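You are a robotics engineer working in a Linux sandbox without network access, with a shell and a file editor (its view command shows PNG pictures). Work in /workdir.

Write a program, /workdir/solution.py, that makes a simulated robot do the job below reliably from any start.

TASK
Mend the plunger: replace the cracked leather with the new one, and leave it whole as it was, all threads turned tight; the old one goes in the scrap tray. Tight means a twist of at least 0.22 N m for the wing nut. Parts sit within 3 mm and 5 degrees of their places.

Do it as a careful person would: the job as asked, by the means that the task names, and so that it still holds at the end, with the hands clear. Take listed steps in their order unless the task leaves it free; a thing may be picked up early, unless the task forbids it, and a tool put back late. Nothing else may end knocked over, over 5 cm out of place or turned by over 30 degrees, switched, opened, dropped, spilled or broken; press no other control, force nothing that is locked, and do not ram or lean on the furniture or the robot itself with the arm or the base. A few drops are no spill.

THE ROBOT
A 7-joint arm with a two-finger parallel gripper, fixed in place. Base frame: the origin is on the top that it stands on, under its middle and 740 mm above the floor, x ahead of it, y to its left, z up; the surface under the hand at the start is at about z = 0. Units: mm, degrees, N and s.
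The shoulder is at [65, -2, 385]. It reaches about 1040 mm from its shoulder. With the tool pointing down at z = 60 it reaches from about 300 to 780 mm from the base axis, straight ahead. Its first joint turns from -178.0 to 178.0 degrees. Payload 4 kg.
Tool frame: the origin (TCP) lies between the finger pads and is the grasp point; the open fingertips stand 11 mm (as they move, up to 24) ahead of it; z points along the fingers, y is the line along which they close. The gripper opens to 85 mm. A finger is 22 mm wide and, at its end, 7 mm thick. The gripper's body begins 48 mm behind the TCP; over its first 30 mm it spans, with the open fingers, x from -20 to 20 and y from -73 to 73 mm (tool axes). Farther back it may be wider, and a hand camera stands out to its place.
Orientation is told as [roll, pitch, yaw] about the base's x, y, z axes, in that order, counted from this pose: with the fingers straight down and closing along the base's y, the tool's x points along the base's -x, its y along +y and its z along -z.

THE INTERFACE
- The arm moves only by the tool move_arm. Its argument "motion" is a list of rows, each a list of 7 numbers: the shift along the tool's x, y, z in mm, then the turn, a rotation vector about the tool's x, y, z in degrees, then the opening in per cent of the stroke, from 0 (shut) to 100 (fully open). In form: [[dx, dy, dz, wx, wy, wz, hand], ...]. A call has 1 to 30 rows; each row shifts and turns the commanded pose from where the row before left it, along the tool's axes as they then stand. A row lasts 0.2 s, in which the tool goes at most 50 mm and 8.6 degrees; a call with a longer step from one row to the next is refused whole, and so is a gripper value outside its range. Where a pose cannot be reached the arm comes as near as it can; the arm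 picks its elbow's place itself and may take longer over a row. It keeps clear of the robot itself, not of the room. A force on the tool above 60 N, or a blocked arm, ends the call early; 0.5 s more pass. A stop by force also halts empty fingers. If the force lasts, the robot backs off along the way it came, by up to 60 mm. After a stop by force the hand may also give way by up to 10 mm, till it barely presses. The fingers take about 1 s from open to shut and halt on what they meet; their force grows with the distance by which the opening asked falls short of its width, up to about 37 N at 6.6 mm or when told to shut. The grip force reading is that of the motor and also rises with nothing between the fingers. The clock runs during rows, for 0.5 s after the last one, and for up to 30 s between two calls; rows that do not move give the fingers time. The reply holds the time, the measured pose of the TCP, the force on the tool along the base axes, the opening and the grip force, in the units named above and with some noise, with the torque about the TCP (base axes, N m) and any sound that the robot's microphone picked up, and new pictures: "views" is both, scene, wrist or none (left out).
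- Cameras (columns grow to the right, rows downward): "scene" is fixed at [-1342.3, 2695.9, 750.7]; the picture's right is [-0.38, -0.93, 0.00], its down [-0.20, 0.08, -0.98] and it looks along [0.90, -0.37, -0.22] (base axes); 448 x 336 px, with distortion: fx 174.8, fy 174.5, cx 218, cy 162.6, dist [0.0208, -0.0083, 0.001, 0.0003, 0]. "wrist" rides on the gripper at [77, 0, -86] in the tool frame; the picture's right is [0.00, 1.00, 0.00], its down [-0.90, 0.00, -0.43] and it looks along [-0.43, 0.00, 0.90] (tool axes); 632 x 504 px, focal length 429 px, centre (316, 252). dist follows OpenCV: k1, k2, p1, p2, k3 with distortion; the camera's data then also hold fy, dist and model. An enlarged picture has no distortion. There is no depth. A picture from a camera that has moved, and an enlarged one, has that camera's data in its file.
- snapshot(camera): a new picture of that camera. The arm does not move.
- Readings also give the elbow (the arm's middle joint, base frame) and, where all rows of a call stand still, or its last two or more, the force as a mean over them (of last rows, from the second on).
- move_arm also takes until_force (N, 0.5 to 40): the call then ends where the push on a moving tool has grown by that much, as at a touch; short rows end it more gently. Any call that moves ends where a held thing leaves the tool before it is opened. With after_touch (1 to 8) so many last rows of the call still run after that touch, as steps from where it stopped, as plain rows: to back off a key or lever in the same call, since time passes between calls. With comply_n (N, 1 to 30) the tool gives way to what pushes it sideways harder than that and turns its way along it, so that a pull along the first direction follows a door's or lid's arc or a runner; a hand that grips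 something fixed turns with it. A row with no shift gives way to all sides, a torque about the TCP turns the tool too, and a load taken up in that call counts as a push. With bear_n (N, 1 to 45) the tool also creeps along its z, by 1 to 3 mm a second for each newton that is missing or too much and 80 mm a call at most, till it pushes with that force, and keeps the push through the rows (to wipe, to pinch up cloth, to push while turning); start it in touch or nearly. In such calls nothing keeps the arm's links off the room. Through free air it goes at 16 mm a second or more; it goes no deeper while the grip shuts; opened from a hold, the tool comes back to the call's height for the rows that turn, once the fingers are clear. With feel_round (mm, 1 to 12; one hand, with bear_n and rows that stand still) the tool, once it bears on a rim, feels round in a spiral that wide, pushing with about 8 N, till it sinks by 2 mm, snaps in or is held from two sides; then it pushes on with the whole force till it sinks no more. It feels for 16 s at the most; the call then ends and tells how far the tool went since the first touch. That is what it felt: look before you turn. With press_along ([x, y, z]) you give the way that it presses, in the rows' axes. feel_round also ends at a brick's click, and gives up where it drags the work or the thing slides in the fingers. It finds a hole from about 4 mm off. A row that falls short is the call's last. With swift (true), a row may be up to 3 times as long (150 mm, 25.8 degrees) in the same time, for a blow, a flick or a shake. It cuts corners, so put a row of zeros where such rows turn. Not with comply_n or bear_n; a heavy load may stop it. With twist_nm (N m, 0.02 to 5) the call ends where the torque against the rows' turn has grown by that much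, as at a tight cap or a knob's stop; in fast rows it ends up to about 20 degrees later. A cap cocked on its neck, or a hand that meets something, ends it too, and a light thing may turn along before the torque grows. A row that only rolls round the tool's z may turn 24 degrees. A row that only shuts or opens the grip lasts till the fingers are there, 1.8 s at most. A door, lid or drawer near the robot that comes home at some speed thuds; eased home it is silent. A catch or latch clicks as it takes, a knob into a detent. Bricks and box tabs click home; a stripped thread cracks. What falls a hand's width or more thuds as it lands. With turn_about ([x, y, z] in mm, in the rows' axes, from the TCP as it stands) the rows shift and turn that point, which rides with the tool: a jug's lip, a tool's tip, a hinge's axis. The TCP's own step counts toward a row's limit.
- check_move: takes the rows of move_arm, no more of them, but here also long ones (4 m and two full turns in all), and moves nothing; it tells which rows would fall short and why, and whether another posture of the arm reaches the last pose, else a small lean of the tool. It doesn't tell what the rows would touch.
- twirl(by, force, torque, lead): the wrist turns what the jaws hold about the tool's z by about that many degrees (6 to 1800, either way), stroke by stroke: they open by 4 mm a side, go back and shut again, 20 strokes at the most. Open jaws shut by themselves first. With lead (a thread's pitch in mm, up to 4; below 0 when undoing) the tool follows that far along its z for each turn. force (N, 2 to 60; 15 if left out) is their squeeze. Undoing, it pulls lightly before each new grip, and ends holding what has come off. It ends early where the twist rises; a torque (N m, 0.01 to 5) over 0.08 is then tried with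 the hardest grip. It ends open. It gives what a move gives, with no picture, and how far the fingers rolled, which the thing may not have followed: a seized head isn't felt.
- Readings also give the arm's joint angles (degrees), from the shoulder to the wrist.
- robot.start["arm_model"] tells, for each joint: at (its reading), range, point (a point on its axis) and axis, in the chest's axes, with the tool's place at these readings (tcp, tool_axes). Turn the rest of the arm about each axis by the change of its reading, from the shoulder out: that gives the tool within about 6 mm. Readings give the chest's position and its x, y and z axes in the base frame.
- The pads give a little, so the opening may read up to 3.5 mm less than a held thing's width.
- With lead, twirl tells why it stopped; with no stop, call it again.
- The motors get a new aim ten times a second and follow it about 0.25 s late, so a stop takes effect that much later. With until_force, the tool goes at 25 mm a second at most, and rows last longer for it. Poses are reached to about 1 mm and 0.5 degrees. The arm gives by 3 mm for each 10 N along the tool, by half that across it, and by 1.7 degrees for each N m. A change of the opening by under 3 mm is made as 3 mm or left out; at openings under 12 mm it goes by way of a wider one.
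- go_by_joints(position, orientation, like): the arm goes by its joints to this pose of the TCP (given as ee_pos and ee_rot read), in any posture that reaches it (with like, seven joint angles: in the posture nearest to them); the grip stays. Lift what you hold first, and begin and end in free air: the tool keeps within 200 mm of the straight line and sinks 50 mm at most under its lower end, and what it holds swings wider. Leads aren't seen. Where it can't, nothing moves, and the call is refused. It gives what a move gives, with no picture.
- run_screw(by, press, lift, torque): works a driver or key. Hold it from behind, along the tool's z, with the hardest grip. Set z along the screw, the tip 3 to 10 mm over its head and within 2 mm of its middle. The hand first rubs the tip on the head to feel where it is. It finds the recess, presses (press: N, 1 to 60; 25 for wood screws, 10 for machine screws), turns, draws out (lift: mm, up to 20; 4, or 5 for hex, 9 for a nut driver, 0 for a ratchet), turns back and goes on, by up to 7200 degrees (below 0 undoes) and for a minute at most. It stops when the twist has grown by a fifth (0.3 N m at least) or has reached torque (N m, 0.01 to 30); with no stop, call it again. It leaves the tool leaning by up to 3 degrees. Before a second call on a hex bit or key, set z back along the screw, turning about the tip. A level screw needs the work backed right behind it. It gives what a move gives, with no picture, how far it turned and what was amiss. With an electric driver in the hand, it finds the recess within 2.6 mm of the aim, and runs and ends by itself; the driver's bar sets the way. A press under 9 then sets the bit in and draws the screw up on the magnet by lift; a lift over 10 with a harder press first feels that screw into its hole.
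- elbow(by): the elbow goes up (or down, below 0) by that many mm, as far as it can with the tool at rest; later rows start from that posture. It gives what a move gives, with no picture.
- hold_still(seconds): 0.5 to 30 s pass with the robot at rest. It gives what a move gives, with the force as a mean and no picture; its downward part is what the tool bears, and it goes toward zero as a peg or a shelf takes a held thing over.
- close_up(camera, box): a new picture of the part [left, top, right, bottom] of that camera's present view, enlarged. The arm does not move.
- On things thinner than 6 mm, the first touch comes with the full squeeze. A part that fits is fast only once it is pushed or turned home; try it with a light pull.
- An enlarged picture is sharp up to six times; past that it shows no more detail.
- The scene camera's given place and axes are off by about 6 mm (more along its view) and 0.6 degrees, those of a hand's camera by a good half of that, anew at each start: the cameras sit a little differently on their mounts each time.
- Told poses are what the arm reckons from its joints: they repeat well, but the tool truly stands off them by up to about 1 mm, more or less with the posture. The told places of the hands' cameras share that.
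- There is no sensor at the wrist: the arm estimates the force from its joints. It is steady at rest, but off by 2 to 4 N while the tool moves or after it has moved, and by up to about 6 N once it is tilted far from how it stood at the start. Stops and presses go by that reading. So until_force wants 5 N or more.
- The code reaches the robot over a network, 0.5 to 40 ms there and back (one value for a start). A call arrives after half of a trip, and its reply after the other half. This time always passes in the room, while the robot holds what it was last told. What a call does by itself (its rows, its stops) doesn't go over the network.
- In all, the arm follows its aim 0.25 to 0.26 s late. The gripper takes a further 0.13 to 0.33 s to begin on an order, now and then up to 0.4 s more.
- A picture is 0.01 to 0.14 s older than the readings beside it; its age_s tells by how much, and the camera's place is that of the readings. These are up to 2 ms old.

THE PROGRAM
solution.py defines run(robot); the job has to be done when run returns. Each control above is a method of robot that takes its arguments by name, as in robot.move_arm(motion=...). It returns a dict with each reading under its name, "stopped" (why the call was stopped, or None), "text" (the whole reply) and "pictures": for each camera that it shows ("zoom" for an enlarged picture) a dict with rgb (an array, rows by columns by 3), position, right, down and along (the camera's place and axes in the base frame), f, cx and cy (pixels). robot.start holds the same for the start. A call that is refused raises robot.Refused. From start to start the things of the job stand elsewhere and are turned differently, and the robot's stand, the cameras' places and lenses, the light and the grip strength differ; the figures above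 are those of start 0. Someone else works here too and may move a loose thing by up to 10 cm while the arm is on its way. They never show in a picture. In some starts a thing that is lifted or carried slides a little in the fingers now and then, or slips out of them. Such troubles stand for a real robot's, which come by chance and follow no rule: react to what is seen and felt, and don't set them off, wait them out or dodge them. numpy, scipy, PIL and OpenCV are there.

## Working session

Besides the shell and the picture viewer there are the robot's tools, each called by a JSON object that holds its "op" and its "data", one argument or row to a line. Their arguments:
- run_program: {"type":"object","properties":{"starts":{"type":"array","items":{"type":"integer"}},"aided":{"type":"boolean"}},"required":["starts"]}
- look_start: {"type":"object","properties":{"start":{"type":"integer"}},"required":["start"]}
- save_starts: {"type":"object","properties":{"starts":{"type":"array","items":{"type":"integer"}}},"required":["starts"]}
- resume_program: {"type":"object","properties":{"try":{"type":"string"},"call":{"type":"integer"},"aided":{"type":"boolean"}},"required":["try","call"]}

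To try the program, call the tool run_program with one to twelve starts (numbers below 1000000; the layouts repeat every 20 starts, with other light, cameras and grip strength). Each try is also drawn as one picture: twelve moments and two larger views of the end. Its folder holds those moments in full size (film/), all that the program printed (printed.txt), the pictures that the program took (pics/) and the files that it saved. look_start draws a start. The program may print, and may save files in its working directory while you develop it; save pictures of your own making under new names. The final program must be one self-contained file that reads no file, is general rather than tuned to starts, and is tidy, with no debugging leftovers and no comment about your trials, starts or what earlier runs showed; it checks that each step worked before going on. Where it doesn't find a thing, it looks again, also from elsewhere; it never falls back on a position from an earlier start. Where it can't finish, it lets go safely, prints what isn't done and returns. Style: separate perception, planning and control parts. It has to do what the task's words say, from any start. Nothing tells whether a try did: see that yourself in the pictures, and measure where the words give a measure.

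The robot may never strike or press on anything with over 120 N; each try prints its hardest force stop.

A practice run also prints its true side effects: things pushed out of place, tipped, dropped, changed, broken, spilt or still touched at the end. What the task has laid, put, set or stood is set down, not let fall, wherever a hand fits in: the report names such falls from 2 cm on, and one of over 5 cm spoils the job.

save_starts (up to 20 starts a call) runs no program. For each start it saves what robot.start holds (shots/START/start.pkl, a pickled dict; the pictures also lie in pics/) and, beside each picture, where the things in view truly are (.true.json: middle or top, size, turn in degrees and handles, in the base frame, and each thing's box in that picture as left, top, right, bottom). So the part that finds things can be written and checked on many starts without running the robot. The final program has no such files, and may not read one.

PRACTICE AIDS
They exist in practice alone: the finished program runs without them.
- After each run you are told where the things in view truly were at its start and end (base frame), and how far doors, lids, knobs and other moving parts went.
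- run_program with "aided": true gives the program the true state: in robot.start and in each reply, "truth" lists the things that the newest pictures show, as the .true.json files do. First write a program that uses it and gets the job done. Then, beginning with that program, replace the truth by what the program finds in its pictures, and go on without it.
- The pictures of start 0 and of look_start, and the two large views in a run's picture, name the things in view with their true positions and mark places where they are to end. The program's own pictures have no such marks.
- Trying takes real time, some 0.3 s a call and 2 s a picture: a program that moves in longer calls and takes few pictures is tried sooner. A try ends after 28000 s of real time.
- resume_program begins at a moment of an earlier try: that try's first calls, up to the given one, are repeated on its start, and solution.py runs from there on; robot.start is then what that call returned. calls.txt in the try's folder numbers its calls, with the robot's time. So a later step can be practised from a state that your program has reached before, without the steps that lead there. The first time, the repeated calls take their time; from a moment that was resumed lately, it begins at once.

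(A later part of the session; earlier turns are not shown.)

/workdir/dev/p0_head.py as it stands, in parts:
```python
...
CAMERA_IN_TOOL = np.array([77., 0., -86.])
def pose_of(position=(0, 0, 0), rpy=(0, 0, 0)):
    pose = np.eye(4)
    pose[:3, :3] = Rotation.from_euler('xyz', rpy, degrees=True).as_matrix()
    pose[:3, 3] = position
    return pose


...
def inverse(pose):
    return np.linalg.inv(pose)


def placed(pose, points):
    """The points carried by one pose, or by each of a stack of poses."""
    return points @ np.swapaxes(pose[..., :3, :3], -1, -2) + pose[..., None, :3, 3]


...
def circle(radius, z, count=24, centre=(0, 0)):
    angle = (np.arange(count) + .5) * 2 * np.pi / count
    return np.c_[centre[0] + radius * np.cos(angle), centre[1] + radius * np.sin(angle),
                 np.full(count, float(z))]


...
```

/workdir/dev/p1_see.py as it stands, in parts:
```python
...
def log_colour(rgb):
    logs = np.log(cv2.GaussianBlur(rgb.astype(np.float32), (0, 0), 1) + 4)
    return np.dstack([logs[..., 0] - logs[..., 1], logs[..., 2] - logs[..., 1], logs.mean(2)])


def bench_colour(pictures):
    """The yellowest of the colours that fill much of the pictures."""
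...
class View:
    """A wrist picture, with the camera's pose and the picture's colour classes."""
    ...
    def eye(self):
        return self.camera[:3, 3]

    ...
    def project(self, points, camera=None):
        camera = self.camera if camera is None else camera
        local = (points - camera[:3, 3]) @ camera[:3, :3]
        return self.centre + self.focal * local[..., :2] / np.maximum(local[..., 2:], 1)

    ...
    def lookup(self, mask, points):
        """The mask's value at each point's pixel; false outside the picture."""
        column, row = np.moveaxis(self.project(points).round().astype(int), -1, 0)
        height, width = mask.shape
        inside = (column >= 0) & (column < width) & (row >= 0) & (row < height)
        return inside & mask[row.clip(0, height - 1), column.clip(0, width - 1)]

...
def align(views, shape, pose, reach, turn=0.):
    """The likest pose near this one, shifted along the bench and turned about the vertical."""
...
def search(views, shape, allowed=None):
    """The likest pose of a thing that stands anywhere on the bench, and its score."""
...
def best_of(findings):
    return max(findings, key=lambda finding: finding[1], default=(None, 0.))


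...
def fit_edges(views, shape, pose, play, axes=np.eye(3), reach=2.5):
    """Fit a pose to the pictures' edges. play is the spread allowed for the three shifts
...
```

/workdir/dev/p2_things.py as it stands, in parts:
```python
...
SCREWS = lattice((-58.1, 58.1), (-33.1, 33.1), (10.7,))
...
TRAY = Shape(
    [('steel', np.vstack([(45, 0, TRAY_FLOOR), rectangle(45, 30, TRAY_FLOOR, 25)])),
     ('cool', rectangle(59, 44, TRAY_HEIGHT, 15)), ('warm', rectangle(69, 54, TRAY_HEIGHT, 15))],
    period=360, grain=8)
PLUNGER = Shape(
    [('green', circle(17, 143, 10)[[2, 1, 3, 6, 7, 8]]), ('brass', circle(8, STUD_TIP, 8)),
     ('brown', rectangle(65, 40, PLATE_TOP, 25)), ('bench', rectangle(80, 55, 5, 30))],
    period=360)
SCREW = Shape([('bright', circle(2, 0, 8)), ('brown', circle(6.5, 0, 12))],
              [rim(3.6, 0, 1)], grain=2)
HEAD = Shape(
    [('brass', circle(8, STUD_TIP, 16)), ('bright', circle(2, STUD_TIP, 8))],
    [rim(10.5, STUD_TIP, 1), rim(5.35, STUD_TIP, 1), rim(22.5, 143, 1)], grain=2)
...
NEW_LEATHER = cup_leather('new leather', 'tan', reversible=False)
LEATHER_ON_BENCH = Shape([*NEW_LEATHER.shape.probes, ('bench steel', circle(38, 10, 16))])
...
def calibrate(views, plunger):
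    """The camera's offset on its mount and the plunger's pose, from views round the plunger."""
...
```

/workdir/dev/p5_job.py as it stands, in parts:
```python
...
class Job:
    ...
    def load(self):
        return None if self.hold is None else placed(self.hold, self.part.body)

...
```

{"op": "run_program", "data": {
  "starts": [144,145,146,147,148,149,150,151,153,155,158,160]
}}

```text
start 144: the program ran to its end; ended at 714 s after 486 calls; force stops 0; side effects: none; picture: runs/039_start144/film.png
truly, at the start (base frame, mm): new leather middle [682.0, 322.0, 10.0], turned 72.0 degrees; brass ring middle [500.0, 280.0, 93.0], turned 180.0 degrees; valve cage middle [500.0, 280.0, 125.0], turned 180.0 degrees; wing nut middle [500.0, 280.0, 155.0], turned 180.0 degrees; cracked leather middle [500.0, 280.0, 85.0], turned 180.0 degrees; scrap tin top [260.0, 280.0, 4.0], turned 180.0 degrees; leaflet middle [672.0, 80.0, 133.0], turned -172.0 degrees; scrap tray middle [260.0, 280.0, 13.0], turned 180.0 degrees
truly, at the end (base frame, mm): new leather middle [500.0, 279.0, 84.0], turned -29.0 degrees; brass ring middle [501.0, 279.0, 93.0], turned 180.0 degrees; valve cage middle [500.0, 279.0, 125.0], turned -180.0 degrees; wing nut middle [500.0, 280.0, 155.0], turned 14.0 degrees; cracked leather middle [259.0, 280.0, 14.0], turned 140.0 degrees; scrap tin top [260.0, 280.0, 4.0], turned 180.0 degrees; leaflet middle [672.0, 80.0, 133.0], turned -172.0 degrees; scrap tray middle [260.0, 280.0, 13.0], turned 180.0 degrees; press block middle [700.0, 480.0, 11.0], turned 168.0 degrees
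Trouble with the wing nut: it slipped out of the fingers.
Trouble with the wing nut: it slipped out of the fingers.
The plunger is mended.

start 145: the program ran to its end; ended at 605 s after 415 calls; force stops 0; side effects: none; picture: runs/039_start145/film.png
truly, at the start (base frame, mm): scrap tin top [210.0, 330.0, 4.0], turned 180.0 degrees; leaflet middle [583.0, 14.0, 133.0], turned -162.0 degrees
truly, at the end (base frame, mm): new leather middle [450.0, 330.0, 84.0], turned -13.0 degrees; brass ring middle [450.0, 330.0, 93.0], turned 180.0 degrees; valve cage middle [450.0, 329.0, 125.0], turned 180.0 degrees; wing nut middle [450.0, 330.0, 155.0], turned -177.0 degrees; cracked leather middle [211.0, 330.0, 14.0], turned 143.0 degrees; scrap tin top [210.0, 330.0, 4.0], turned 180.0 degrees; scrap tray middle [210.0, 330.0, 13.0], turned 180.0 degrees; leaflet middle [583.0, 14.0, 133.0], turned -162.0 degrees; press block middle [650.0, 530.0, 11.0], turned 168.0 degrees
The plunger is mended.

start 146: the program ran to its end; ended at 640 s after 443 calls; force stops 0; side effects: none; picture: runs/039_start146/film.png
truly, at the start (base frame, mm): new leather middle [579.0, 367.0, 10.0], turned 172.0 degrees; scrap tin top [210.0, 330.0, 4.0], turned 180.0 degrees; leaflet middle [663.0, 132.0, 133.0], turned 176.0 degrees
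truly, at the end (base frame, mm): new leather middle [450.0, 330.0, 84.0], turned 175.0 degrees; brass ring middle [450.0, 330.0, 93.0], turned 179.0 degrees; valve cage middle [449.0, 330.0, 125.0], turned -180.0 degrees; wing nut middle [450.0, 330.0, 155.0], turned -168.0 degrees; cracked leather middle [210.0, 331.0, 14.0], turned 141.0 degrees; scrap tin top [210.0, 330.0, 4.0], turned 180.0 degrees; leaflet middle [663.0, 132.0, 133.0], turned 176.0 degrees; scrap tray middle [210.0, 330.0, 13.0], turned 180.0 degrees; press block middle [650.0, 530.0, 11.0], turned 168.0 degrees
Trouble with the wing nut: it slipped out of the fingers.
The plunger is mended.

start 147: the program ran to its end; ended at 614 s after 424 calls; force stops 0; side effects: none; picture: runs/039_start147/film.png
truly, at the start (base frame, mm): new leather middle [631.0, 351.0, 10.0], turned 125.0 degrees; scrap tin top [210.0, 380.0, 4.0], turned 180.0 degrees; leaflet middle [661.0, 171.0, 133.0], turned 174.0 degrees
truly, at the end (base frame, mm): new leather middle [451.0, 380.0, 84.0], turned 151.0 degrees; brass ring middle [451.0, 380.0, 93.0], turned 175.0 degrees; valve cage middle [450.0, 379.0, 125.0], turned 180.0 degrees; wing nut middle [450.0, 380.0, 155.0], turned -164.0 degrees; cracked leather middle [210.0, 380.0, 14.0], turned 127.0 degrees; scrap tin top [210.0, 380.0, 4.0], turned 180.0 degrees; leaflet middle [661.0, 171.0, 133.0], turned 174.0 degrees; scrap tray middle [210.0, 380.0, 13.0], turned 180.0 degrees; press block middle [650.0, 580.0, 11.0], turned 168.0 degrees
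The plunger is mended.

start 148: the program ran to its end; ended at 681 s after 471 calls; force stops 0; side effects: none; picture: runs/039_start148/film.png
truly, at the start (base frame, mm): brass ring middle [622.0, 85.0, 93.0], turned 45.0 degrees; valve cage middle [622.0, 85.0, 125.0], turned 45.0 degrees; wing nut middle [622.0, 85.0, 155.0], turned 45.0 degrees; cracked leather middle [622.0, 85.0, 85.0], turned 45.0 degrees; scrap tin top [792.0, 254.0, 4.0], turned 45.0 degrees; leaflet middle [375.0, 133.0, 133.0], turned 39.0 degrees
truly, at the end (base frame, mm): new leather middle [623.0, 85.0, 84.0], turned 118.0 degrees; brass ring middle [623.0, 85.0, 93.0], turned 46.0 degrees; valve cage middle [622.0, 85.0, 125.0], turned 18.0 degrees; wing nut middle [622.0, 85.0, 155.0], turned -1.0 degrees; cracked leather middle [793.0, 253.0, 14.0], turned 41.0 degrees; scrap tin top [792.0, 254.0, 4.0], turned 45.0 degrees; leaflet middle [375.0, 133.0, 133.0], turned 39.0 degrees; scrap tray middle [792.0, 254.0, 13.0], turned 45.0 degrees
Trouble with the valve cage: it slipped out of the fingers.
Trouble with the valve cage: it is not where it was.
Trouble with the valve cage: it slipped out of the fingers.
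The plunger is mended.

start 149: the program ran to its end; ended at 703 s after 484 calls; force stops 0; side effects: none; picture: runs/039_start149/film.png
truly, at the start (base frame, mm): new leather middle [513.0, 434.0, 10.0], turned -55.0 degrees; brass ring middle [450.0, 280.0, 93.0], turned 180.0 degrees; valve cage middle [450.0, 280.0, 125.0], turned 180.0 degrees; wing nut middle [450.0, 280.0, 155.0], turned 180.0 degrees; cracked leather middle [450.0, 280.0, 85.0], turned 180.0 degrees; scrap tin top [210.0, 280.0, 4.0], turned 180.0 degrees; leaflet middle [480.0, 19.0, 133.0], turned 162.0 degrees
truly, at the end (base frame, mm): new leather middle [450.0, 280.0, 84.0], turned 0.0 degrees; brass ring middle [450.0, 279.0, 93.0], turned 178.0 degrees; valve cage middle [450.0, 279.0, 125.0], turned -180.0 degrees; wing nut middle [450.0, 280.0, 155.0], turned -173.0 degrees; cracked leather middle [210.0, 280.0, 14.0], turned 158.0 degrees; scrap tin top [210.0, 280.0, 4.0], turned 180.0 degrees; leaflet middle [480.0, 19.0, 133.0], turned 162.0 degrees; scrap tray middle [210.0, 280.0, 13.0], turned 180.0 degrees; press block middle [650.0, 480.0, 11.0], turned 168.0 degrees
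Trouble with the new leather: it slipped out of the fingers.
The plunger is mended.

start 150: the program ran to its end; ended at 640 s after 452 calls; force stops 0; side effects: none; picture: runs/039_start150/film.png
truly, at the start (base frame, mm): new leather middle [489.0, -81.0, 10.0], turned -125.0 degrees; scrap tin top [790.0, 70.0, 4.0], turned 0.0 degrees
truly, at the end (base frame, mm): new leather middle [549.0, 71.0, 84.0], turned -124.0 degrees; brass ring middle [550.0, 71.0, 93.0], turned -2.0 degrees; valve cage middle [550.0, 71.0, 125.0], turned -6.0 degrees; wing nut middle [550.0, 70.0, 155.0], turned -18.0 degrees; cracked leather middle [790.0, 68.0, 14.0], turned 124.0 degrees; scrap tin top [790.0, 70.0, 4.0], turned 0.0 degrees; scrap tray middle [790.0, 70.0, 13.0], turned 0.0 degrees; leaflet middle [363.0, 347.0, 133.0], turned -18.0 degrees; press block middle [350.0, -130.0, 11.0], turned -12.0 degrees
Trouble with the valve cage: it slipped out of the fingers.
The plunger is mended.

start 151: the program ran to its end; ended at 633 s after 446 calls; force stops 0; side effects: none; picture: runs/039_start151/film.png
truly, at the start (base frame, mm): new leather middle [501.0, 29.0, 10.0], turned -113.0 degrees; brass ring middle [622.0, 155.0, 93.0], turned 45.0 degrees; valve cage middle [622.0, 155.0, 125.0], turned 45.0 degrees; wing nut middle [622.0, 155.0, 155.0], turned 45.0 degrees; cracked leather middle [622.0, 155.0, 85.0], turned 45.0 degrees; scrap tin top [792.0, 325.0, 4.0], turned 45.0 degrees; leaflet middle [449.0, 311.0, 133.0], turned 38.0 degrees; press block middle [622.0, -127.0, 11.0], turned 33.0 degrees
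truly, at the end (base frame, mm): new leather middle [622.0, 155.0, 84.0], turned 25.0 degrees; brass ring middle [623.0, 156.0, 93.0], turned 46.0 degrees; valve cage middle [622.0, 155.0, 125.0], turned 45.0 degrees; wing nut middle [622.0, 155.0, 155.0], turned -3.0 degrees; cracked leather middle [791.0, 324.0, 14.0], turned 69.0 degrees; scrap tin top [792.0, 325.0, 4.0], turned 45.0 degrees; leaflet middle [449.0, 311.0, 133.0], turned 38.0 degrees; scrap tray middle [792.0, 325.0, 13.0], turned 45.0 degrees
Trouble with the new leather: the fingers did not close on it.
The plunger is mended.

start 153: the program ran to its end; ended at 565 s after 410 calls; force stops 0; side effects: none; picture: runs/039_start153/film.png
truly, at the start (base frame, mm): new leather middle [700.0, 280.0, 10.0], turned -5.0 degrees; brass ring middle [500.0, 280.0, 93.0], turned 180.0 degrees; valve cage middle [500.0, 280.0, 125.0], turned 180.0 degrees; wing nut middle [500.0, 280.0, 155.0], turned 180.0 degrees; cracked leather middle [500.0, 280.0, 85.0], turned 180.0 degrees; scrap tin top [260.0, 280.0, 4.0], turned 180.0 degrees; leaflet middle [450.0, -38.0, 133.0], turned 161.0 degrees
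truly, at the end (base frame, mm): new leather middle [501.0, 280.0, 84.0], turned -13.0 degrees; brass ring middle [501.0, 280.0, 93.0], turned -180.0 degrees; valve cage middle [501.0, 280.0, 125.0], turned -180.0 degrees; wing nut middle [500.0, 280.0, 155.0], turned -170.0 degrees; cracked leather middle [260.0, 280.0, 14.0], turned 138.0 degrees; scrap tin top [260.0, 280.0, 4.0], turned 180.0 degrees; scrap tray middle [260.0, 280.0, 13.0], turned 180.0 degrees; leaflet middle [450.0, -38.0, 133.0], turned 161.0 degrees; press block middle [700.0, 480.0, 11.0], turned 168.0 degrees
The plunger is mended.

start 155: the program ran to its end; ended at 162 s after 122 calls; force stops 0; side effects: none; picture: runs/039_start155/film.png
truly, at the start (base frame, mm): new leather middle [570.0, 479.0, 10.0], turned 107.0 degrees; brass ring middle [550.0, 380.0, 93.0], turned 180.0 degrees; valve cage middle [550.0, 380.0, 125.0], turned -180.0 degrees; cracked leather middle [550.0, 380.0, 85.0], turned 180.0 degrees; scrap tin top [310.0, 380.0, 4.0], turned 180.0 degrees; scrap tray middle [310.0, 380.0, 13.0], turned 180.0 degrees
truly, at the end (base frame, mm): new leather middle [570.0, 479.0, 10.0], turned 107.0 degrees; brass ring middle [550.0, 380.0, 93.0], turned 180.0 degrees; valve cage middle [550.0, 380.0, 125.0], turned -180.0 degrees; wing nut middle [550.0, 380.0, 155.0], turned -180.0 degrees; cracked leather middle [550.0, 380.0, 85.0], turned 180.0 degrees; scrap tin top [310.0, 380.0, 4.0], turned 180.0 degrees; leaflet middle [659.0, 140.0, 133.0], turned -175.0 degrees; scrap tray middle [310.0, 380.0, 13.0], turned 180.0 degrees; press block middle [750.0, 580.0, 11.0], turned 168.0 degrees
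Trouble finding the work: the plunger cannot be measured.
Trouble finding the work: the plunger cannot be measured.
Trouble finding the work: the plunger cannot be measured.
Giving up: the work cannot be made out.
Not done: the cracked leather is not in its place; the new leather is not in its place; the brass ring is not in its place; the valve cage is not in its place; the wing nut is not in its place; the wing nut is not tightened.

start 158: the program ran to its end; ended at 656 s after 472 calls; force stops 0; side effects: none; picture: runs/039_start158/film.png
truly, at the start (base frame, mm): new leather middle [805.0, 360.0, 10.0], turned 9.0 degrees; brass ring middle [500.0, 380.0, 93.0], turned 180.0 degrees; valve cage middle [500.0, 380.0, 125.0], turned 180.0 degrees; wing nut middle [500.0, 380.0, 155.0], turned 180.0 degrees; cracked leather middle [500.0, 380.0, 85.0], turned 180.0 degrees; scrap tin top [260.0, 380.0, 4.0], turned 180.0 degrees; leaflet middle [649.0, 119.0, 133.0], turned -162.0 degrees
truly, at the end (base frame, mm): new leather middle [501.0, 380.0, 84.0], turned 7.0 degrees; brass ring middle [501.0, 379.0, 93.0], turned 172.0 degrees; valve cage middle [501.0, 380.0, 125.0], turned -155.0 degrees; wing nut middle [500.0, 380.0, 155.0], turned -166.0 degrees; cracked leather middle [262.0, 381.0, 14.0], turned 126.0 degrees; scrap tin top [260.0, 380.0, 4.0], turned 180.0 degrees; leaflet middle [649.0, 119.0, 133.0], turned -162.0 degrees; scrap tray middle [260.0, 380.0, 13.0], turned 180.0 degrees; press block middle [700.0, 580.0, 11.0], turned 168.0 degrees
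Trouble with the valve cage: it slipped out of the fingers.
Trouble with the brass ring: it slipped out of the fingers.
Trouble with the brass ring: it slipped out of the fingers.
The plunger is mended.

start 160: the program ran to its end; ended at 592 s after 410 calls; force stops 0; side effects: none; picture: runs/039_start160/film.png
truly, at the start (base frame, mm): new leather middle [731.0, 336.0, 10.0], turned -98.0 degrees; brass ring middle [550.0, 380.0, 93.0], turned 180.0 degrees; valve cage middle [550.0, 380.0, 125.0], turned 180.0 degrees; wing nut middle [550.0, 380.0, 155.0], turned 180.0 degrees; cracked leather middle [550.0, 380.0, 85.0], turned 180.0 degrees; scrap tin top [310.0, 380.0, 4.0], turned 180.0 degrees; leaflet middle [653.0, 103.0, 133.0], turned 170.0 degrees; scrap tray middle [310.0, 380.0, 13.0], turned 180.0 degrees
truly, at the end (base frame, mm): new leather middle [551.0, 380.0, 84.0], turned -89.0 degrees; brass ring middle [550.0, 379.0, 93.0], turned 150.0 degrees; valve cage middle [551.0, 380.0, 125.0], turned -179.0 degrees; wing nut middle [550.0, 380.0, 155.0], turned -162.0 degrees; cracked leather middle [310.0, 379.0, 14.0], turned 122.0 degrees; scrap tin top [310.0, 380.0, 4.0], turned 180.0 degrees; leaflet middle [653.0, 103.0, 133.0], turned 170.0 degrees; scrap tray middle [310.0, 380.0, 13.0], turned 180.0 degrees; press block middle [750.0, 580.0, 11.0], turned 168.0 degrees
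The plunger is mended.
```

```bash
cd /workdir; cat dev/data.py | head -30; ls runs/039_start155/pics | grep wrist.png | tr '\n' ' '; python3 - <<'E'
import cv2,numpy as np,glob
fs=sorted(glob.glob('runs/039_start155/pics/*wrist.png'))[6:12]
ims=[]
for f in fs:
    im=cv2.imread(f);im=cv2.resize(im,(474,378),interpolation=cv2.INTER_AREA);cv2.putText(im,f[-13:-10],(4,16),0,.6,(0,0,255),1);ims.append(im)
cv2.imwrite('dev/m.png',np.vstack([np.hstack(ims[:3]),np.hstack(ims[3:])]))
E
```

```text
import glob,json,cv2,numpy as np
def load(f):
    j=json.load(open(f[:-4]+'.json'));j={k:(np.array(v) if isinstance(v,list) else v) for k,v in j.items()}
    j['rgb']=cv2.imread(f)[:,:,::-1].copy();j['file']=f;return j
def survey(s):
    d=glob.glob(f'/workdir/runs/01[23]_start{s}')[0]
    return [load(f) for f in sorted(glob.glob(d+'/pics/*wrist.png'))[1:]],json.load(open(d+'/truth.json'))
000_wrist.png 005_wrist.png 008_wrist.png 012_wrist.png 015_wrist.png 019_wrist.png 025_wrist.png 029_wrist.png 033_wrist.png 036_wrist.png 040_wrist.png 043_wrist.png 047_wrist.png 052_wrist.png 056_wrist.png 059_wrist.png 063_wrist.png 066_wrist.png 072_wrist.png 076_wrist.png 080_wrist.png 083_wrist.png 087_wrist.png 090_wrist.png 094_wrist.png 103_wrist.png 106_wrist.png 110_wrist.png 113_wrist.png 116_wrist.png 121_wrist.png 124_wrist.png 128_wrist.png 131_wrist.png 135_wrist.png 138_wrist.png 142_wrist.png 
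```

View /workdir/dev/m.png

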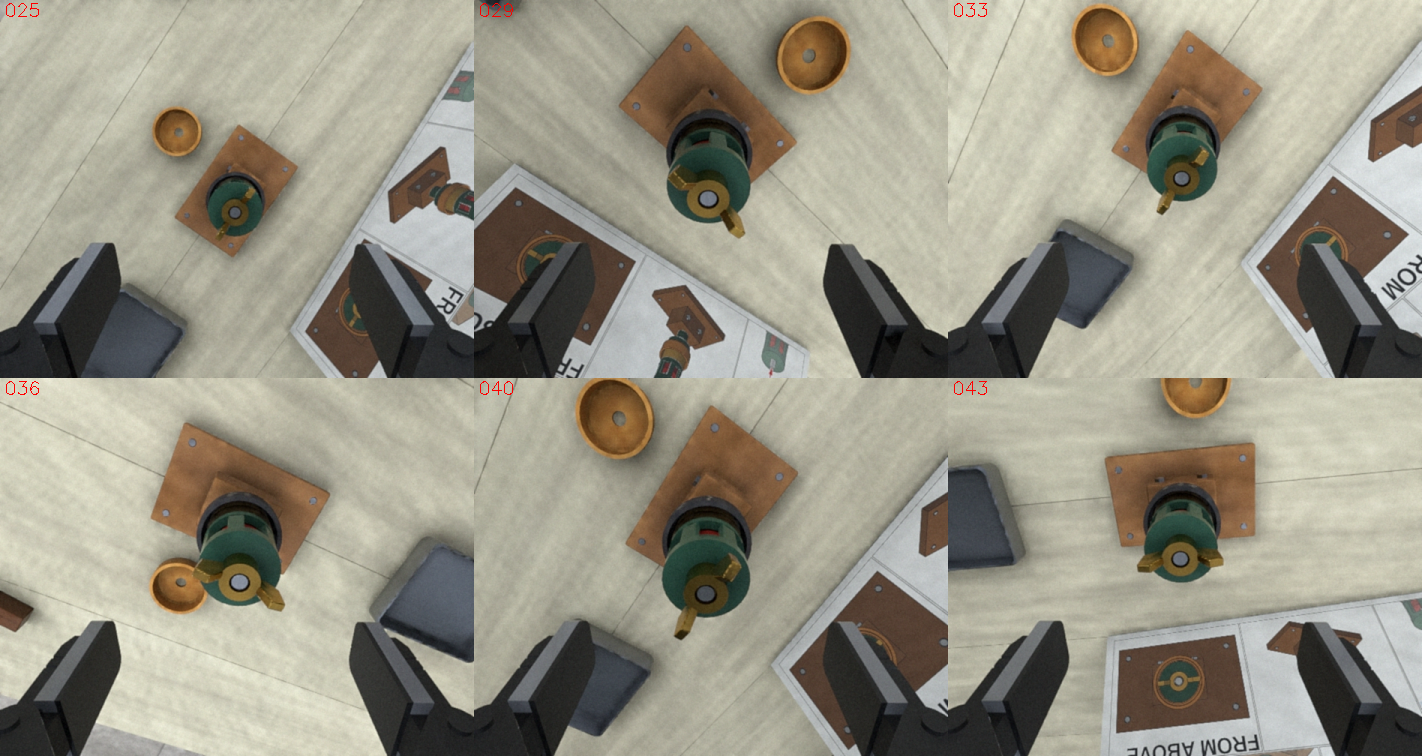

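```bash
cd /workdir; cat > dev/z1.py <<'E'
import sys;sys.path.insert(0,'dev')
from r import *
a=np.radians(25.5);CT=np.eye(4);CT[:3,:3]=np.array([[0,1,0],[-np.cos(a),0,-np.sin(a)],[-np.sin(a),0,np.cos(a)]]).T;CT[:3,3]=CAMERA_IN_TOOL
def shots_of(d,n=10):
    out=[]
    for f in sorted(glob.glob(d+'/pics/*wrist.png'),key=lambda f:int(f.split('/')[-1].split('_')[0]))[1:n+1]:
        p=load(f);c=np.eye(4);c[:3,:3]=Rotation.from_matrix(np.array([p['right'],p['down'],p['along']]).T).as_matrix();c[:3,3]=p['position']
        out.append((p,c@inverse(CT),85))
    return out
def setup(d):
    sh=shots_of(d);bench=bench_colour([s[0] for s in sh[:5]]);vs=[View(*s,bench) for s in sh]
    found=[best_of(search([v],s) for v in vs[:5]) for s in (PLUNGER,TRAY,LEATHER_ON_BENCH)]
    return vs,bench,found
if __name__=='__main__':
    vs,bench,found=setup(sys.argv[1]);print(bench,[(p[:3,3],s) for p,s in found]);pl=found[0][0]
    for v in vs[5:]:
        L=log_colour(v._rgb)-bench
        def col(P): u=v.project(P).round().astype(int).clip(0,(631,503));return np.median(L[u[:,1],u[:,0]],0)
        h,s=align([v],HEAD,pl,16);h2,f=fit_edges([v],HEAD,h,(3,3,4,0,0,0),reach=1.5)
        print('head %.2f %.2f'%(s,f),[col(placed(h2,p)) for c,p in HEAD.probes])
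        for sc in SCREWS:
            p,s=align([v],SCREW,pl@pose_of(sc),14);p2,f=fit_edges([v],SCREW,p,(2,2,0,0,0,0),reach=1.5)
            print('   screw %.2f %.2f'%(s,f),[col(placed(p2,q)) for c,q in SCREW.probes])
E
python3 dev/z1.py runs/039_start155
```

```text
[ 0.01 -0.1   5.28] [(array([551.7, 379.5,   0. ]), np.float64(0.9002614584367598)), (array([306.85, 377.63,   0.  ]), np.float64(0.9744598068008612)), (array([570.82, 479.39,   0.  ]), np.float64(1.0))]
head 0.14 0.80 [array([ 0.2 , -0.61, -1.21], dtype=float32), array([-0.06,  0.18, -0.79], dtype=float32)]
   screw 0.41 0.58 [array([ 0.09,  0.06, -0.63], dtype=float32), array([ 0.3 , -0.26, -0.7 ], dtype=float32)]
   screw 0.14 0.18 [array([ 0.29, -0.21, -0.78], dtype=float32), array([ 0.3 , -0.22, -0.78], dtype=float32)]
   screw 0.59 0.47 [array([ 0.08,  0.07, -0.54], dtype=float32), array([ 0.29, -0.25, -0.63], dtype=float32)]
   screw 0.37 0.47 [array([ 0.08,  0.07, -0.49], dtype=float32), array([ 0.31, -0.31, -0.73], dtype=float32)]
head 1.00 0.94 [array([ 0.2 , -0.59, -0.91], dtype=float32), array([-0.06,  0.2 , -0.44], dtype=float32)]
   screw 0.34 0.34 [array([ 0.29, -0.22, -0.7 ], dtype=float32), array([ 0.29, -0.26, -0.72], dtype=float32)]
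   screw 0.13 0.11 [array([ 0.3 , -0.22, -0.83], dtype=float32), array([ 0.3 , -0.23, -0.82], dtype=float32)]
   screw 0.14 0.10 [array([-0.06,  0.19, -0.43], dtype=float32), array([-0.06,  0.18, -0.46], dtype=float32)]
   screw 0.37 0.43 [array([ 0.03,  0.11, -0.41], dtype=float32), array([ 0.31, -0.31, -0.74], dtype=float32)]
head 0.94 0.92 [array([ 0.2 , -0.63, -1.19], dtype=float32), array([-0.06,  0.18, -0.58], dtype=float32)]
   screw 0.32 0.41 [array([-0.06,  0.17, -0.58], dtype=float32), array([ 0.01,  0.04, -1.06], dtype=float32)]
   screw 0.69 0.89 [array([ 0.02,  0.12, -0.53], dtype=float32), array([ 0.29, -0.24, -0.6 ], dtype=float32)]
   screw 0.72 0.84 [array([ 0.03,  0.11, -0.46], dtype=float32), array([ 0.29, -0.25, -0.51], dtype=float32)]
   screw 0.32 0.42 [array([ 0.03,  0.11, -0.39], dtype=float32), array([ 0.31, -0.32, -0.58], dtype=float32)]
head 1.00 0.89 [array([ 0.2 , -0.57, -0.72], dtype=float32), array([-0.06,  0.19, -0.28], dtype=float32)]
   screw 0.51 0.58 [array([ 0.03,  0.1 , -0.43], dtype=float32), array([ 0.29, -0.26, -0.57], dtype=float32)]
   screw 0.14 0.06 [array([ 0.3 , -0.21, -0.66], dtype=float32), array([ 0.29, -0.2 , -0.64], dtype=float32)]
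   screw 0.52 0.89 [array([-0.01,  0.15, -0.43], dtype=float32), array([ 0.29, -0.26, -0.53], dtype=float32)]
   screw 0.31 0.42 [array([ 0.04,  0.11, -0.34], dtype=float32), array([ 0.32, -0.32, -0.61], dtype=float32)]
head 0.14 0.92 [array([ 0.19, -0.67, -1.39], dtype=float32), array([-0.07,  0.16, -0.91], dtype=float32)]
   screw 0.02 0.09 [array([-0.03, -0.73, -1.66], dtype=float32), array([-0.02, -0.69, -1.72], dtype=float32)]
   screw 0.14 0.04 [array([ 0.29, -0.22, -0.79], dtype=float32), array([ 0.3 , -0.22, -0.79], dtype=float32)]
   screw 0.55 0.42 [array([ 0.05,  0.09, -0.54], dtype=float32), array([ 0.29, -0.26, -0.67], dtype=float32)]
   screw 0.27 0.47 [array([ 0.01,  0.12, -0.57], dtype=float32), array([ 0.32, -0.32, -0.72], dtype=float32)]
```

```bash
cd /workdir; nproc; cat > dev/z2.py <<'E'
import sys;sys.path.insert(0,'dev')
from z1 import *
from multiprocessing import Pool
def one(d):
    try:
        cv2.setNumThreads(1)
        vs,bench,found=setup(d);pl,tray,le=(f[0] for f in found)
        if len(vs)<10: return None
        out=dict(d=d,bench=bench,scores=[f[1] for f in found],col=collections.defaultdict(list),heads=[],screws=[])
        for k,v in enumerate(vs):
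            L=log_colour(v._rgb)-bench
            def col(name,P):
                ok=v.lookup(v.free,P)
                if ok.mean()>.7: u=v.project(P[ok]).round().astype(int);out['col'][name].append(np.median(L[u[:,1],u[:,0]],0))
            col('tray',placed(tray,TRAY.probes[0][1]));col('leather',placed(le,NEW_LEATHER.shape.probes[0][1]))
            if k<5: continue
            h,s=align([v],HEAD,pl,16);h2,f=fit_edges([v],HEAD,h,(3,3,4,0,0,0),reach=1.5);out['heads'].append((s,f))
            if f>.7:
                col('nut',placed(h2,HEAD.probes[0][1]));col('tip',placed(h2,HEAD.probes[1][1]));col('cage',placed(h2,circle(18,143,16)))
            for sc in SCREWS:
                p,s=align([v],SCREW,pl@pose_of(sc),14);p2,f=fit_edges([v],SCREW,p,(2,2,0,0,0,0),reach=1.5);out['screws'].append((s,f))
                if f>.7 and s>.25: col('screw',placed(p2,SCREW.probes[0][1]));col('plate',placed(p2,SCREW.probes[1][1]))
        r=calibrate(vs[5:],pl);out['cal']=r;out['col']=dict(out['col'])
        return out
    except Exception as e: print(d,repr(e));return None
if __name__=='__main__':
    ds={}
    for d in sorted(glob.glob('runs/0[2-9][0-9]_start*')):
        if int(d[5:8])>=24 and len(glob.glob(d+'/pics/*wrist.png'))>11: ds[d.split('start')[1]]=d
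    res=[r for r in Pool().map(one,list(ds.values())) if r]
    pickle.dump(res,open(sys.argv[1],'wb'));print(len(res))
E
export OMP_NUM_THREADS=1 OPENBLAS_NUM_THREADS=1; time python3 dev/z2.py /tmp/z2a.pkl; cat > dev/z3.py <<'E'
import sys,pickle,numpy as np
np.set_printoptions(precision=2,suppress=True,linewidth=200)
res=pickle.load(open(sys.argv[1],'rb'))
if len(sys.argv)>2:
  for n in ('plate','screw','tip','nut','cage','leather','tray'):
    a=np.array([np.median(r['col'][n],0) for r in res if n in r['col']]);b=np.vstack([r['col'][n] for r in res if n in r['col']])
    print(n,len(a));[print('   ',c,np.percentile(a[:,i],(0,3,10,50,90,97,100)),' all views',np.percentile(b[:,i],(1,99))) for i,c in enumerate('rbv')]
print('scores',np.percentile([r['scores'] for r in res],(0,3,10,50),axis=0).T)
rows=sorted((sum(s>.8 and f>.4 for s,f in r['screws']),sum(s>=.7 and f>=.4 for s,f in r['heads']),r['cal'] is not None,r['d'][5:]) for r in res)
print(rows[:12]);print(sorted(rows,key=lambda r:r[1])[:8]);print('failed',[r[3] for r in rows if not r[2]])
E
python3 dev/z3.py /tmp/z2a.pkl 1
```

```text
2
91
plate 48
    r [0.25 0.26 0.26 0.27 0.28 0.29 0.29]  all views [0.25 0.29]
    b [-0.25 -0.2  -0.2  -0.18 -0.17 -0.16 -0.13]  all views [-0.25 -0.15]
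    v [-0.76 -0.67 -0.65 -0.57 -0.53 -0.46 -0.45]  all views [-0.69 -0.45]
screw 48
    r [-0.04 -0.04 -0.03 -0.02  0.02  0.05  0.07]  all views [-0.04  0.06]
    b [0.08 0.1  0.12 0.16 0.17 0.18 0.18]  all views [0.09 0.19]
    v [-0.52 -0.49 -0.32 -0.11  0.01  0.04  0.09]  all views [-0.52  0.15]
tip 91
    r [-0.07 -0.07 -0.06 -0.06 -0.06 -0.06 -0.05]  all views [-0.07 -0.05]
    b [0.17 0.18 0.18 0.19 0.2  0.2  0.21]  all views [0.16 0.21]
    v [-0.58 -0.37 -0.32 -0.19 -0.    0.04  0.06]  all views [-0.57  0.19]
nut 91
    r [0.18 0.19 0.19 0.19 0.2  0.2  0.21]  all views [0.17 0.21]
    b [-0.65 -0.63 -0.62 -0.6  -0.58 -0.57 -0.57]  all views [-0.67 -0.56]
    v [-1.19 -0.81 -0.78 -0.67 -0.48 -0.44 -0.39]  all views [-1.   -0.23]
cage 91
    r [-0.51 -0.38 -0.37 -0.34 -0.27 -0.26 -0.24]  all views [-0.42 -0.19]
    b [-0.08 -0.06 -0.05 -0.03  0.01  0.02  0.03]  all views [-0.1   0.05]
    v [-1.31 -1.29 -1.25 -1.16 -1.09 -1.06 -1.04]  all views [-1.37 -0.97]
leather 91
    r [0.26 0.27 0.28 0.3  0.31 0.32 0.33]  all views [0.25 0.33]
    b [-0.5  -0.34 -0.33 -0.32 -0.3  -0.3  -0.27]  all views [-0.49 -0.26]
    v [-0.85 -0.83 -0.8  -0.71 -0.61 -0.58 -0.56]  all views [-1.   -0.45]
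tray 91
    r [-0.09 -0.08 -0.08 -0.08 -0.07 -0.07 -0.07]  all views [-0.09 -0.07]
    b [0.19 0.19 0.19 0.2  0.21 0.21 0.22]  all views [0.18 0.22]
    v [-0.77 -0.45 -0.42 -0.34 -0.26 -0.23 -0.2 ]  all views [-0.68 -0.16]
scores [[0.9  0.95 0.96 0.97]
 [0.97 1.   1.   1.  ]
 [0.84 0.85 0.88 0.94]]
[(np.int64(0), np.int64(3), False, '039_start155'), (np.int64(10), np.int64(5), True, '024_start23'), (np.int64(10), np.int64(5), True, '027_start47'), (np.int64(10), np.int64(5), True, '032_start95'), (np.int64(11), np.int64(5), True, '028_start102'), (np.int64(11), np.int64(5), True, '028_start108'), (np.int64(11), np.int64(5), True, '030_start70'), (np.int64(11), np.int64(5), True, '033_start74'), (np.int64(11), np.int64(5), True, '038_start112'), (np.int64(11), np.int64(5), True, '039_start148'), (np.int64(12), np.int64(5), True, '026_start40'), (np.int64(12), np.int64(5), True, '026_start50')]
[(np.int64(0), np.int64(3), False, '039_start155'), (np.int64(10), np.int64(5), True, '024_start23'), (np.int64(10), np.int64(5), True, '027_start47'), (np.int64(10), np.int64(5), True, '032_start95'), (np.int64(11), np.int64(5), True, '028_start102'), (np.int64(11), np.int64(5), True, '028_start108'), (np.int64(11), np.int64(5), True, '030_start70'), (np.int64(11), np.int64(5), True, '033_start74')]
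failed ['039_start155']
real	1m31.233s
user	2m35.185s
sys	0m14.452s
```

{"op": "save_starts", "data": {
  "starts": [155,1001,1002,1003,1004,1005,1006,1007,1008,1009,1010,1011,1012,1013,1014,1015,1016,1017,1018,1019]
}}

```text
shots/155: start.pkl, pics/000_scene.true.json, pics/000_wrist.true.json
shots/1001: start.pkl, pics/000_scene.true.json, pics/000_wrist.true.json
shots/1002: start.pkl, pics/000_scene.true.json, pics/000_wrist.true.json
shots/1003: start.pkl, pics/000_scene.true.json, pics/000_wrist.true.json
shots/1004: start.pkl, pics/000_scene.true.json, pics/000_wrist.true.json
shots/1005: start.pkl, pics/000_scene.true.json, pics/000_wrist.true.json
shots/1006: start.pkl, pics/000_scene.true.json, pics/000_wrist.true.json
shots/1007: start.pkl, pics/000_scene.true.json, pics/000_wrist.true.json
shots/1008: start.pkl, pics/000_scene.true.json, pics/000_wrist.true.json
shots/1009: start.pkl, pics/000_scene.true.json, pics/000_wrist.true.json
shots/1010: start.pkl, pics/000_scene.true.json, pics/000_wrist.true.json
shots/1011: start.pkl, pics/000_scene.true.json, pics/000_wrist.true.json
shots/1012: start.pkl, pics/000_scene.true.json, pics/000_wrist.true.json
shots/1013: start.pkl, pics/000_scene.true.json, pics/000_wrist.true.json
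shots/1014: start.pkl, pics/000_scene.true.json, pics/000_wrist.true.json
shots/1015: start.pkl, pics/000_scene.true.json, pics/000_wrist.true.json
shots/1016: start.pkl, pics/000_scene.true.json, pics/000_wrist.true.json
shots/1017: start.pkl, pics/000_scene.true.json, pics/000_wrist.true.json
shots/1018: start.pkl, pics/000_scene.true.json, pics/000_wrist.true.json
shots/1019: start.pkl, pics/000_scene.true.json, pics/000_wrist.true.json
```

```bash
cd /workdir; python3 - <<'E'
import cv2,numpy as np,glob
ims=[cv2.imread(f) for f in ('runs/039_start155/pics/000_scene.png','runs/034_start115/pics/000_scene.png','runs/039_start160/pics/000_scene.png')]
ims=[cv2.resize(i,(448,336)) for i in ims]
w=[cv2.resize(cv2.imread(sorted(glob.glob(d+'/pics/*wrist.png'))[8]),(448,357),interpolation=cv2.INTER_AREA) for d in ('runs/039_start155','runs/034_start115','runs/039_start160')]
cv2.imwrite('dev/m.png',np.vstack([np.hstack(ims),np.hstack(w)]))
import pickle
res=pickle.load(open('/tmp/z2a.pkl','rb'))
for r in sorted(res,key=lambda r:np.median(r['col']['leather'],0)[1])[:6]: print(r['d'],np.round(r['bench'],2),*[np.median(r['col'][n],0).round(2) for n in ('leather','cage','tip','tray')])
E
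```

```text
runs/039_start155 [ 0.01 -0.1   5.28] [ 0.33 -0.5  -0.7 ] [-0.51 -0.06 -1.26] [-0.06  0.18 -0.58] [-0.07  0.21 -0.77]
runs/024_start33 [ 0.08 -0.22  4.85] [ 0.31 -0.35 -0.81] [-0.35 -0.06 -1.22] [-0.06  0.18 -0.3 ] [-0.08  0.2  -0.42]
runs/026_start40 [ 0.03 -0.16  4.81] [ 0.32 -0.34 -0.74] [-0.38 -0.03 -1.22] [-0.06  0.19 -0.32] [-0.08  0.21 -0.41]
runs/034_start122 [ 0.08 -0.18  4.91] [ 0.32 -0.34 -0.68] [-0.35 -0.03 -1.26] [-0.06  0.17 -0.26] [-0.07  0.2  -0.44]
runs/028_start109 [ 0.05 -0.18  4.97] [ 0.31 -0.34 -0.71] [-0.34 -0.03 -1.09] [-0.06  0.18 -0.18] [-0.08  0.2  -0.38]
runs/026_start58 [ 0.05 -0.15  4.95] [ 0.3  -0.34 -0.71] [-0.33 -0.04 -1.19] [-0.06  0.18 -0.2 ] [-0.07  0.2  -0.33]
```

View /workdir/dev/m.png

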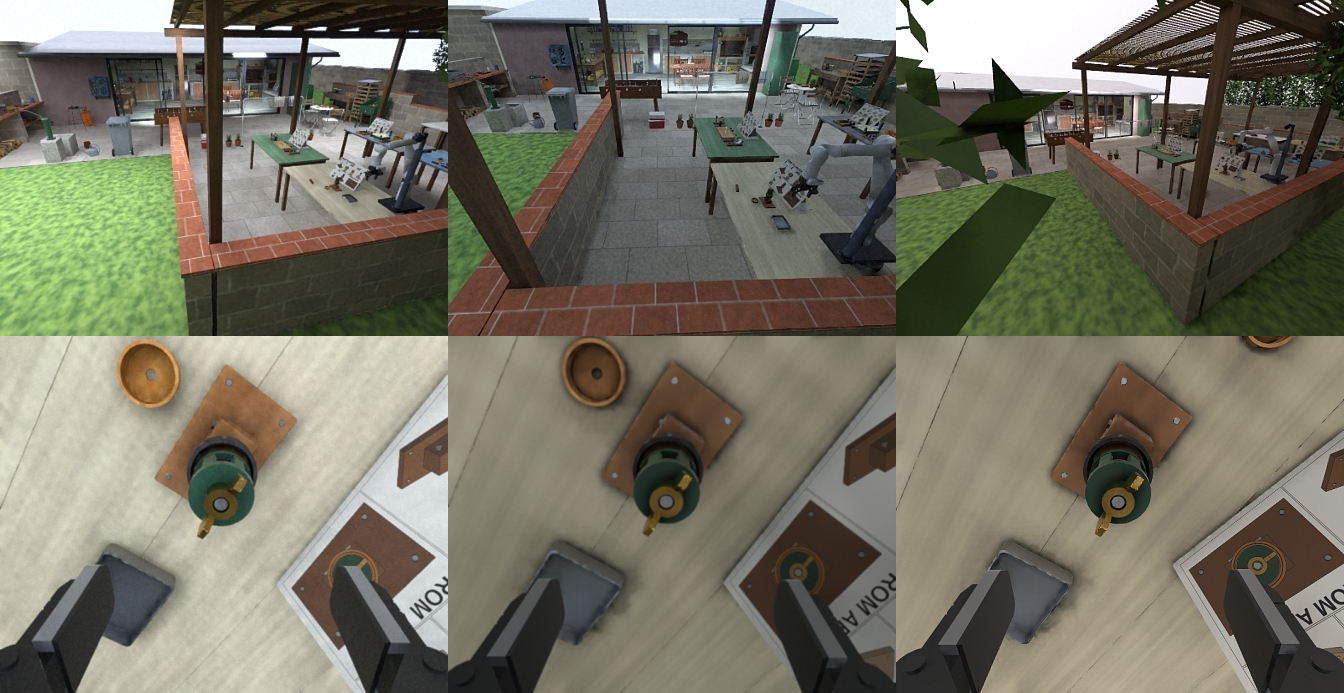

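```bash
cd /workdir; cat > dev/z4.py <<'E'
import sys;sys.path.insert(0,'dev')
from r import *
fs={}
for f in sorted(glob.glob('runs/*/pics/000_wrist.png'))+glob.glob('shots/*/pics/000_wrist.png'): fs[int(f.split('/')[1].split('start')[-1])]=f
rows=[]
for n,f in fs.items():
    p=load(f)
    if p['rgb'].shape[:2]!=(504,632): continue
    L=log_colour(p['rgb']);b=bench_colour([p])
    fing=np.median(np.vstack([L[440:500,10:60].reshape(-1,3),L[440:500,572:622].reshape(-1,3)]),0)
    rows.append((n,*b,fing[2]-b[2],np.percentile(L[:300,:,2],99)-b[2]))
a=np.array(rows);print(len(a),np.percentile(a[:,1:],(0,2,10,50,90,98,100),axis=0).T)
print('bright',a[np.argsort(-a[:,3])[:8]]);print('dark fingers',a[np.argsort(a[:,4])[:8]]);print('dim',a[np.argsort(a[:,3])[:4]])
E
python3 dev/z4.py
```

```text
142 [[-0.05 -0.01  0.01  0.06  0.1   0.12  0.2 ]
 [-0.27 -0.25 -0.22 -0.17 -0.12 -0.09 -0.06]
 [ 4.74  4.76  4.83  4.96  5.1   5.17  5.31]
 [-2.43 -1.98 -1.88 -1.67 -1.28 -1.22 -0.96]
 [ 0.07  0.09  0.1   0.14  0.2   0.25  0.43]]
bright [[155.     0.01  -0.1    5.31  -2.43   0.17]
 [ 20.     0.05  -0.16   5.23  -1.63   0.07]
 [ 15.     0.08  -0.21   5.18  -1.71   0.11]
 [ 71.     0.07  -0.16   5.17  -1.32   0.12]
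 [105.     0.03  -0.12   5.16  -1.75   0.11]
 [100.    -0.04  -0.06   5.16  -1.58   0.16]
 [ 55.     0.03  -0.15   5.16  -1.88   0.15]
 [ 19.     0.06  -0.14   5.16  -1.31   0.1 ]]
dark fingers [[ 155.      0.01   -0.1     5.31   -2.43    0.17]
 [   6.      0.06   -0.14    4.86   -2.12    0.19]
 [  45.      0.09   -0.19    5.09   -2.      0.11]
 [1005.      0.11   -0.19    5.04   -1.97    0.12]
 [ 134.      0.05   -0.17    4.97   -1.97    0.13]
 [ 103.      0.05   -0.16    4.96   -1.97    0.12]
 [  46.      0.09   -0.22    4.86   -1.95    0.14]
 [ 125.      0.05   -0.18    4.92   -1.95    0.11]]
dim [[ 54.     0.11  -0.23   4.74  -1.83   0.13]
 [112.     0.08  -0.22   4.75  -0.96   0.43]
 [ 40.     0.04  -0.16   4.76  -1.88   0.13]
 [110.     0.07  -0.14   4.76  -1.45   0.18]]
```

{"op": "save_starts", "data": {
  "starts": [1020,1021,1022,1023,1024,1025,1026,1027,1028,1029,1030,1031,1032,1033,1034,1035,1036,1037,1038,1039]
}}

```text
shots/1020: start.pkl, pics/000_scene.true.json, pics/000_wrist.true.json
shots/1021: start.pkl, pics/000_scene.true.json, pics/000_wrist.true.json
shots/1022: start.pkl, pics/000_scene.true.json, pics/000_wrist.true.json
shots/1023: start.pkl, pics/000_scene.true.json, pics/000_wrist.true.json
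shots/1024: start.pkl, pics/000_scene.true.json, pics/000_wrist.true.json
shots/1025: start.pkl, pics/000_scene.true.json, pics/000_wrist.true.json
shots/1026: start.pkl, pics/000_scene.true.json, pics/000_wrist.true.json
shots/1027: start.pkl, pics/000_scene.true.json, pics/000_wrist.true.json
shots/1028: start.pkl, pics/000_scene.true.json, pics/000_wrist.true.json
shots/1029: start.pkl, pics/000_scene.true.json, pics/000_wrist.true.json
shots/1030: start.pkl, pics/000_scene.true.json, pics/000_wrist.true.json
shots/1031: start.pkl, pics/000_scene.true.json, pics/000_wrist.true.json
shots/1032: start.pkl, pics/000_scene.true.json, pics/000_wrist.true.json
shots/1033: start.pkl, pics/000_scene.true.json, pics/000_wrist.true.json
shots/1034: start.pkl, pics/000_scene.true.json, pics/000_wrist.true.json
shots/1035: start.pkl, pics/000_scene.true.json, pics/000_wrist.true.json
shots/1036: start.pkl, pics/000_scene.true.json, pics/000_wrist.true.json
shots/1037: start.pkl, pics/000_scene.true.json, pics/000_wrist.true.json
shots/1038: start.pkl, pics/000_scene.true.json, pics/000_wrist.true.json
shots/1039: start.pkl, pics/000_scene.true.json, pics/000_wrist.true.json
```

{"op": "save_starts", "data": {
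  "starts": [1040,1041,1042,1043,1044,1045,1046,1047,1048,1049,1050,1051,1052,1053,1054,1055,1056,1057,1058,1059]
}}

```text
shots/1040: start.pkl, pics/000_scene.true.json, pics/000_wrist.true.json
shots/1041: start.pkl, pics/000_scene.true.json, pics/000_wrist.true.json
shots/1042: start.pkl, pics/000_scene.true.json, pics/000_wrist.true.json
shots/1043: start.pkl, pics/000_scene.true.json, pics/000_wrist.true.json
shots/1044: start.pkl, pics/000_scene.true.json, pics/000_wrist.true.json
shots/1045: start.pkl, pics/000_scene.true.json, pics/000_wrist.true.json
shots/1046: start.pkl, pics/000_scene.true.json, pics/000_wrist.true.json
shots/1047: start.pkl, pics/000_scene.true.json, pics/000_wrist.true.json
shots/1048: start.pkl, pics/000_scene.true.json, pics/000_wrist.true.json
shots/1049: start.pkl, pics/000_scene.true.json, pics/000_wrist.true.json
shots/1050: start.pkl, pics/000_scene.true.json, pics/000_wrist.true.json
shots/1051: start.pkl, pics/000_scene.true.json, pics/000_wrist.true.json
shots/1052: start.pkl, pics/000_scene.true.json, pics/000_wrist.true.json
shots/1053: start.pkl, pics/000_scene.true.json, pics/000_wrist.true.json
shots/1054: start.pkl, pics/000_scene.true.json, pics/000_wrist.true.json
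shots/1055: start.pkl, pics/000_scene.true.json, pics/000_wrist.true.json
shots/1056: start.pkl, pics/000_scene.true.json, pics/000_wrist.true.json
shots/1057: start.pkl, pics/000_scene.true.json, pics/000_wrist.true.json
shots/1058: start.pkl, pics/000_scene.true.json, pics/000_wrist.true.json
shots/1059: start.pkl, pics/000_scene.true.json, pics/000_wrist.true.json
```

{"op": "save_starts", "data": {
  "starts": [1060,1061,1062,1063,1064,1065,1066,1067,1068,1069,1070,1071,1072,1073,1074,1075,1076,1077,1078,1079]
}}

```text
shots/1060: start.pkl, pics/000_scene.true.json, pics/000_wrist.true.json
shots/1061: start.pkl, pics/000_scene.true.json, pics/000_wrist.true.json
shots/1062: start.pkl, pics/000_scene.true.json, pics/000_wrist.true.json
shots/1063: start.pkl, pics/000_scene.true.json, pics/000_wrist.true.json
shots/1064: start.pkl, pics/000_scene.true.json, pics/000_wrist.true.json
shots/1065: start.pkl, pics/000_scene.true.json, pics/000_wrist.true.json
shots/1066: start.pkl, pics/000_scene.true.json, pics/000_wrist.true.json
shots/1067: start.pkl, pics/000_scene.true.json, pics/000_wrist.true.json
shots/1068: start.pkl, pics/000_scene.true.json, pics/000_wrist.true.json
shots/1069: start.pkl, pics/000_scene.true.json, pics/000_wrist.true.json
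shots/1070: start.pkl, pics/000_scene.true.json, pics/000_wrist.true.json
shots/1071: start.pkl, pics/000_scene.true.json, pics/000_wrist.true.json
shots/1072: start.pkl, pics/000_scene.true.json, pics/000_wrist.true.json
shots/1073: start.pkl, pics/000_scene.true.json, pics/000_wrist.true.json
shots/1074: start.pkl, pics/000_scene.true.json, pics/000_wrist.true.json
shots/1075: start.pkl, pics/000_scene.true.json, pics/000_wrist.true.json
shots/1076: start.pkl, pics/000_scene.true.json, pics/000_wrist.true.json
shots/1077: start.pkl, pics/000_scene.true.json, pics/000_wrist.true.json
shots/1078: start.pkl, pics/000_scene.true.json, pics/000_wrist.true.json
shots/1079: start.pkl, pics/000_scene.true.json, pics/000_wrist.true.json
```

{"op": "save_starts", "data": {
  "starts": [1080,1081,1082,1083,1084,1085,1086,1087,1088,1089,1090,1091,1092,1093,1094,1095,1096,1097,1098,1099]
}}

```text
shots/1080: start.pkl, pics/000_scene.true.json, pics/000_wrist.true.json
shots/1081: start.pkl, pics/000_scene.true.json, pics/000_wrist.true.json
shots/1082: start.pkl, pics/000_scene.true.json, pics/000_wrist.true.json
shots/1083: start.pkl, pics/000_scene.true.json, pics/000_wrist.true.json
shots/1084: start.pkl, pics/000_scene.true.json, pics/000_wrist.true.json
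shots/1085: start.pkl, pics/000_scene.true.json, pics/000_wrist.true.json
shots/1086: start.pkl, pics/000_scene.true.json, pics/000_wrist.true.json
shots/1087: start.pkl, pics/000_scene.true.json, pics/000_wrist.true.json
shots/1088: start.pkl, pics/000_scene.true.json, pics/000_wrist.true.json
shots/1089: start.pkl, pics/000_scene.true.json, pics/000_wrist.true.json
shots/1090: start.pkl, pics/000_scene.true.json, pics/000_wrist.true.json
shots/1091: start.pkl, pics/000_scene.true.json, pics/000_wrist.true.json
shots/1092: start.pkl, pics/000_scene.true.json, pics/000_wrist.true.json
shots/1093: start.pkl, pics/000_scene.true.json, pics/000_wrist.true.json
shots/1094: start.pkl, pics/000_scene.true.json, pics/000_wrist.true.json
shots/1095: start.pkl, pics/000_scene.true.json, pics/000_wrist.true.json
shots/1096: start.pkl, pics/000_scene.true.json, pics/000_wrist.true.json
shots/1097: start.pkl, pics/000_scene.true.json, pics/000_wrist.true.json
shots/1098: start.pkl, pics/000_scene.true.json, pics/000_wrist.true.json
shots/1099: start.pkl, pics/000_scene.true.json, pics/000_wrist.true.json
```

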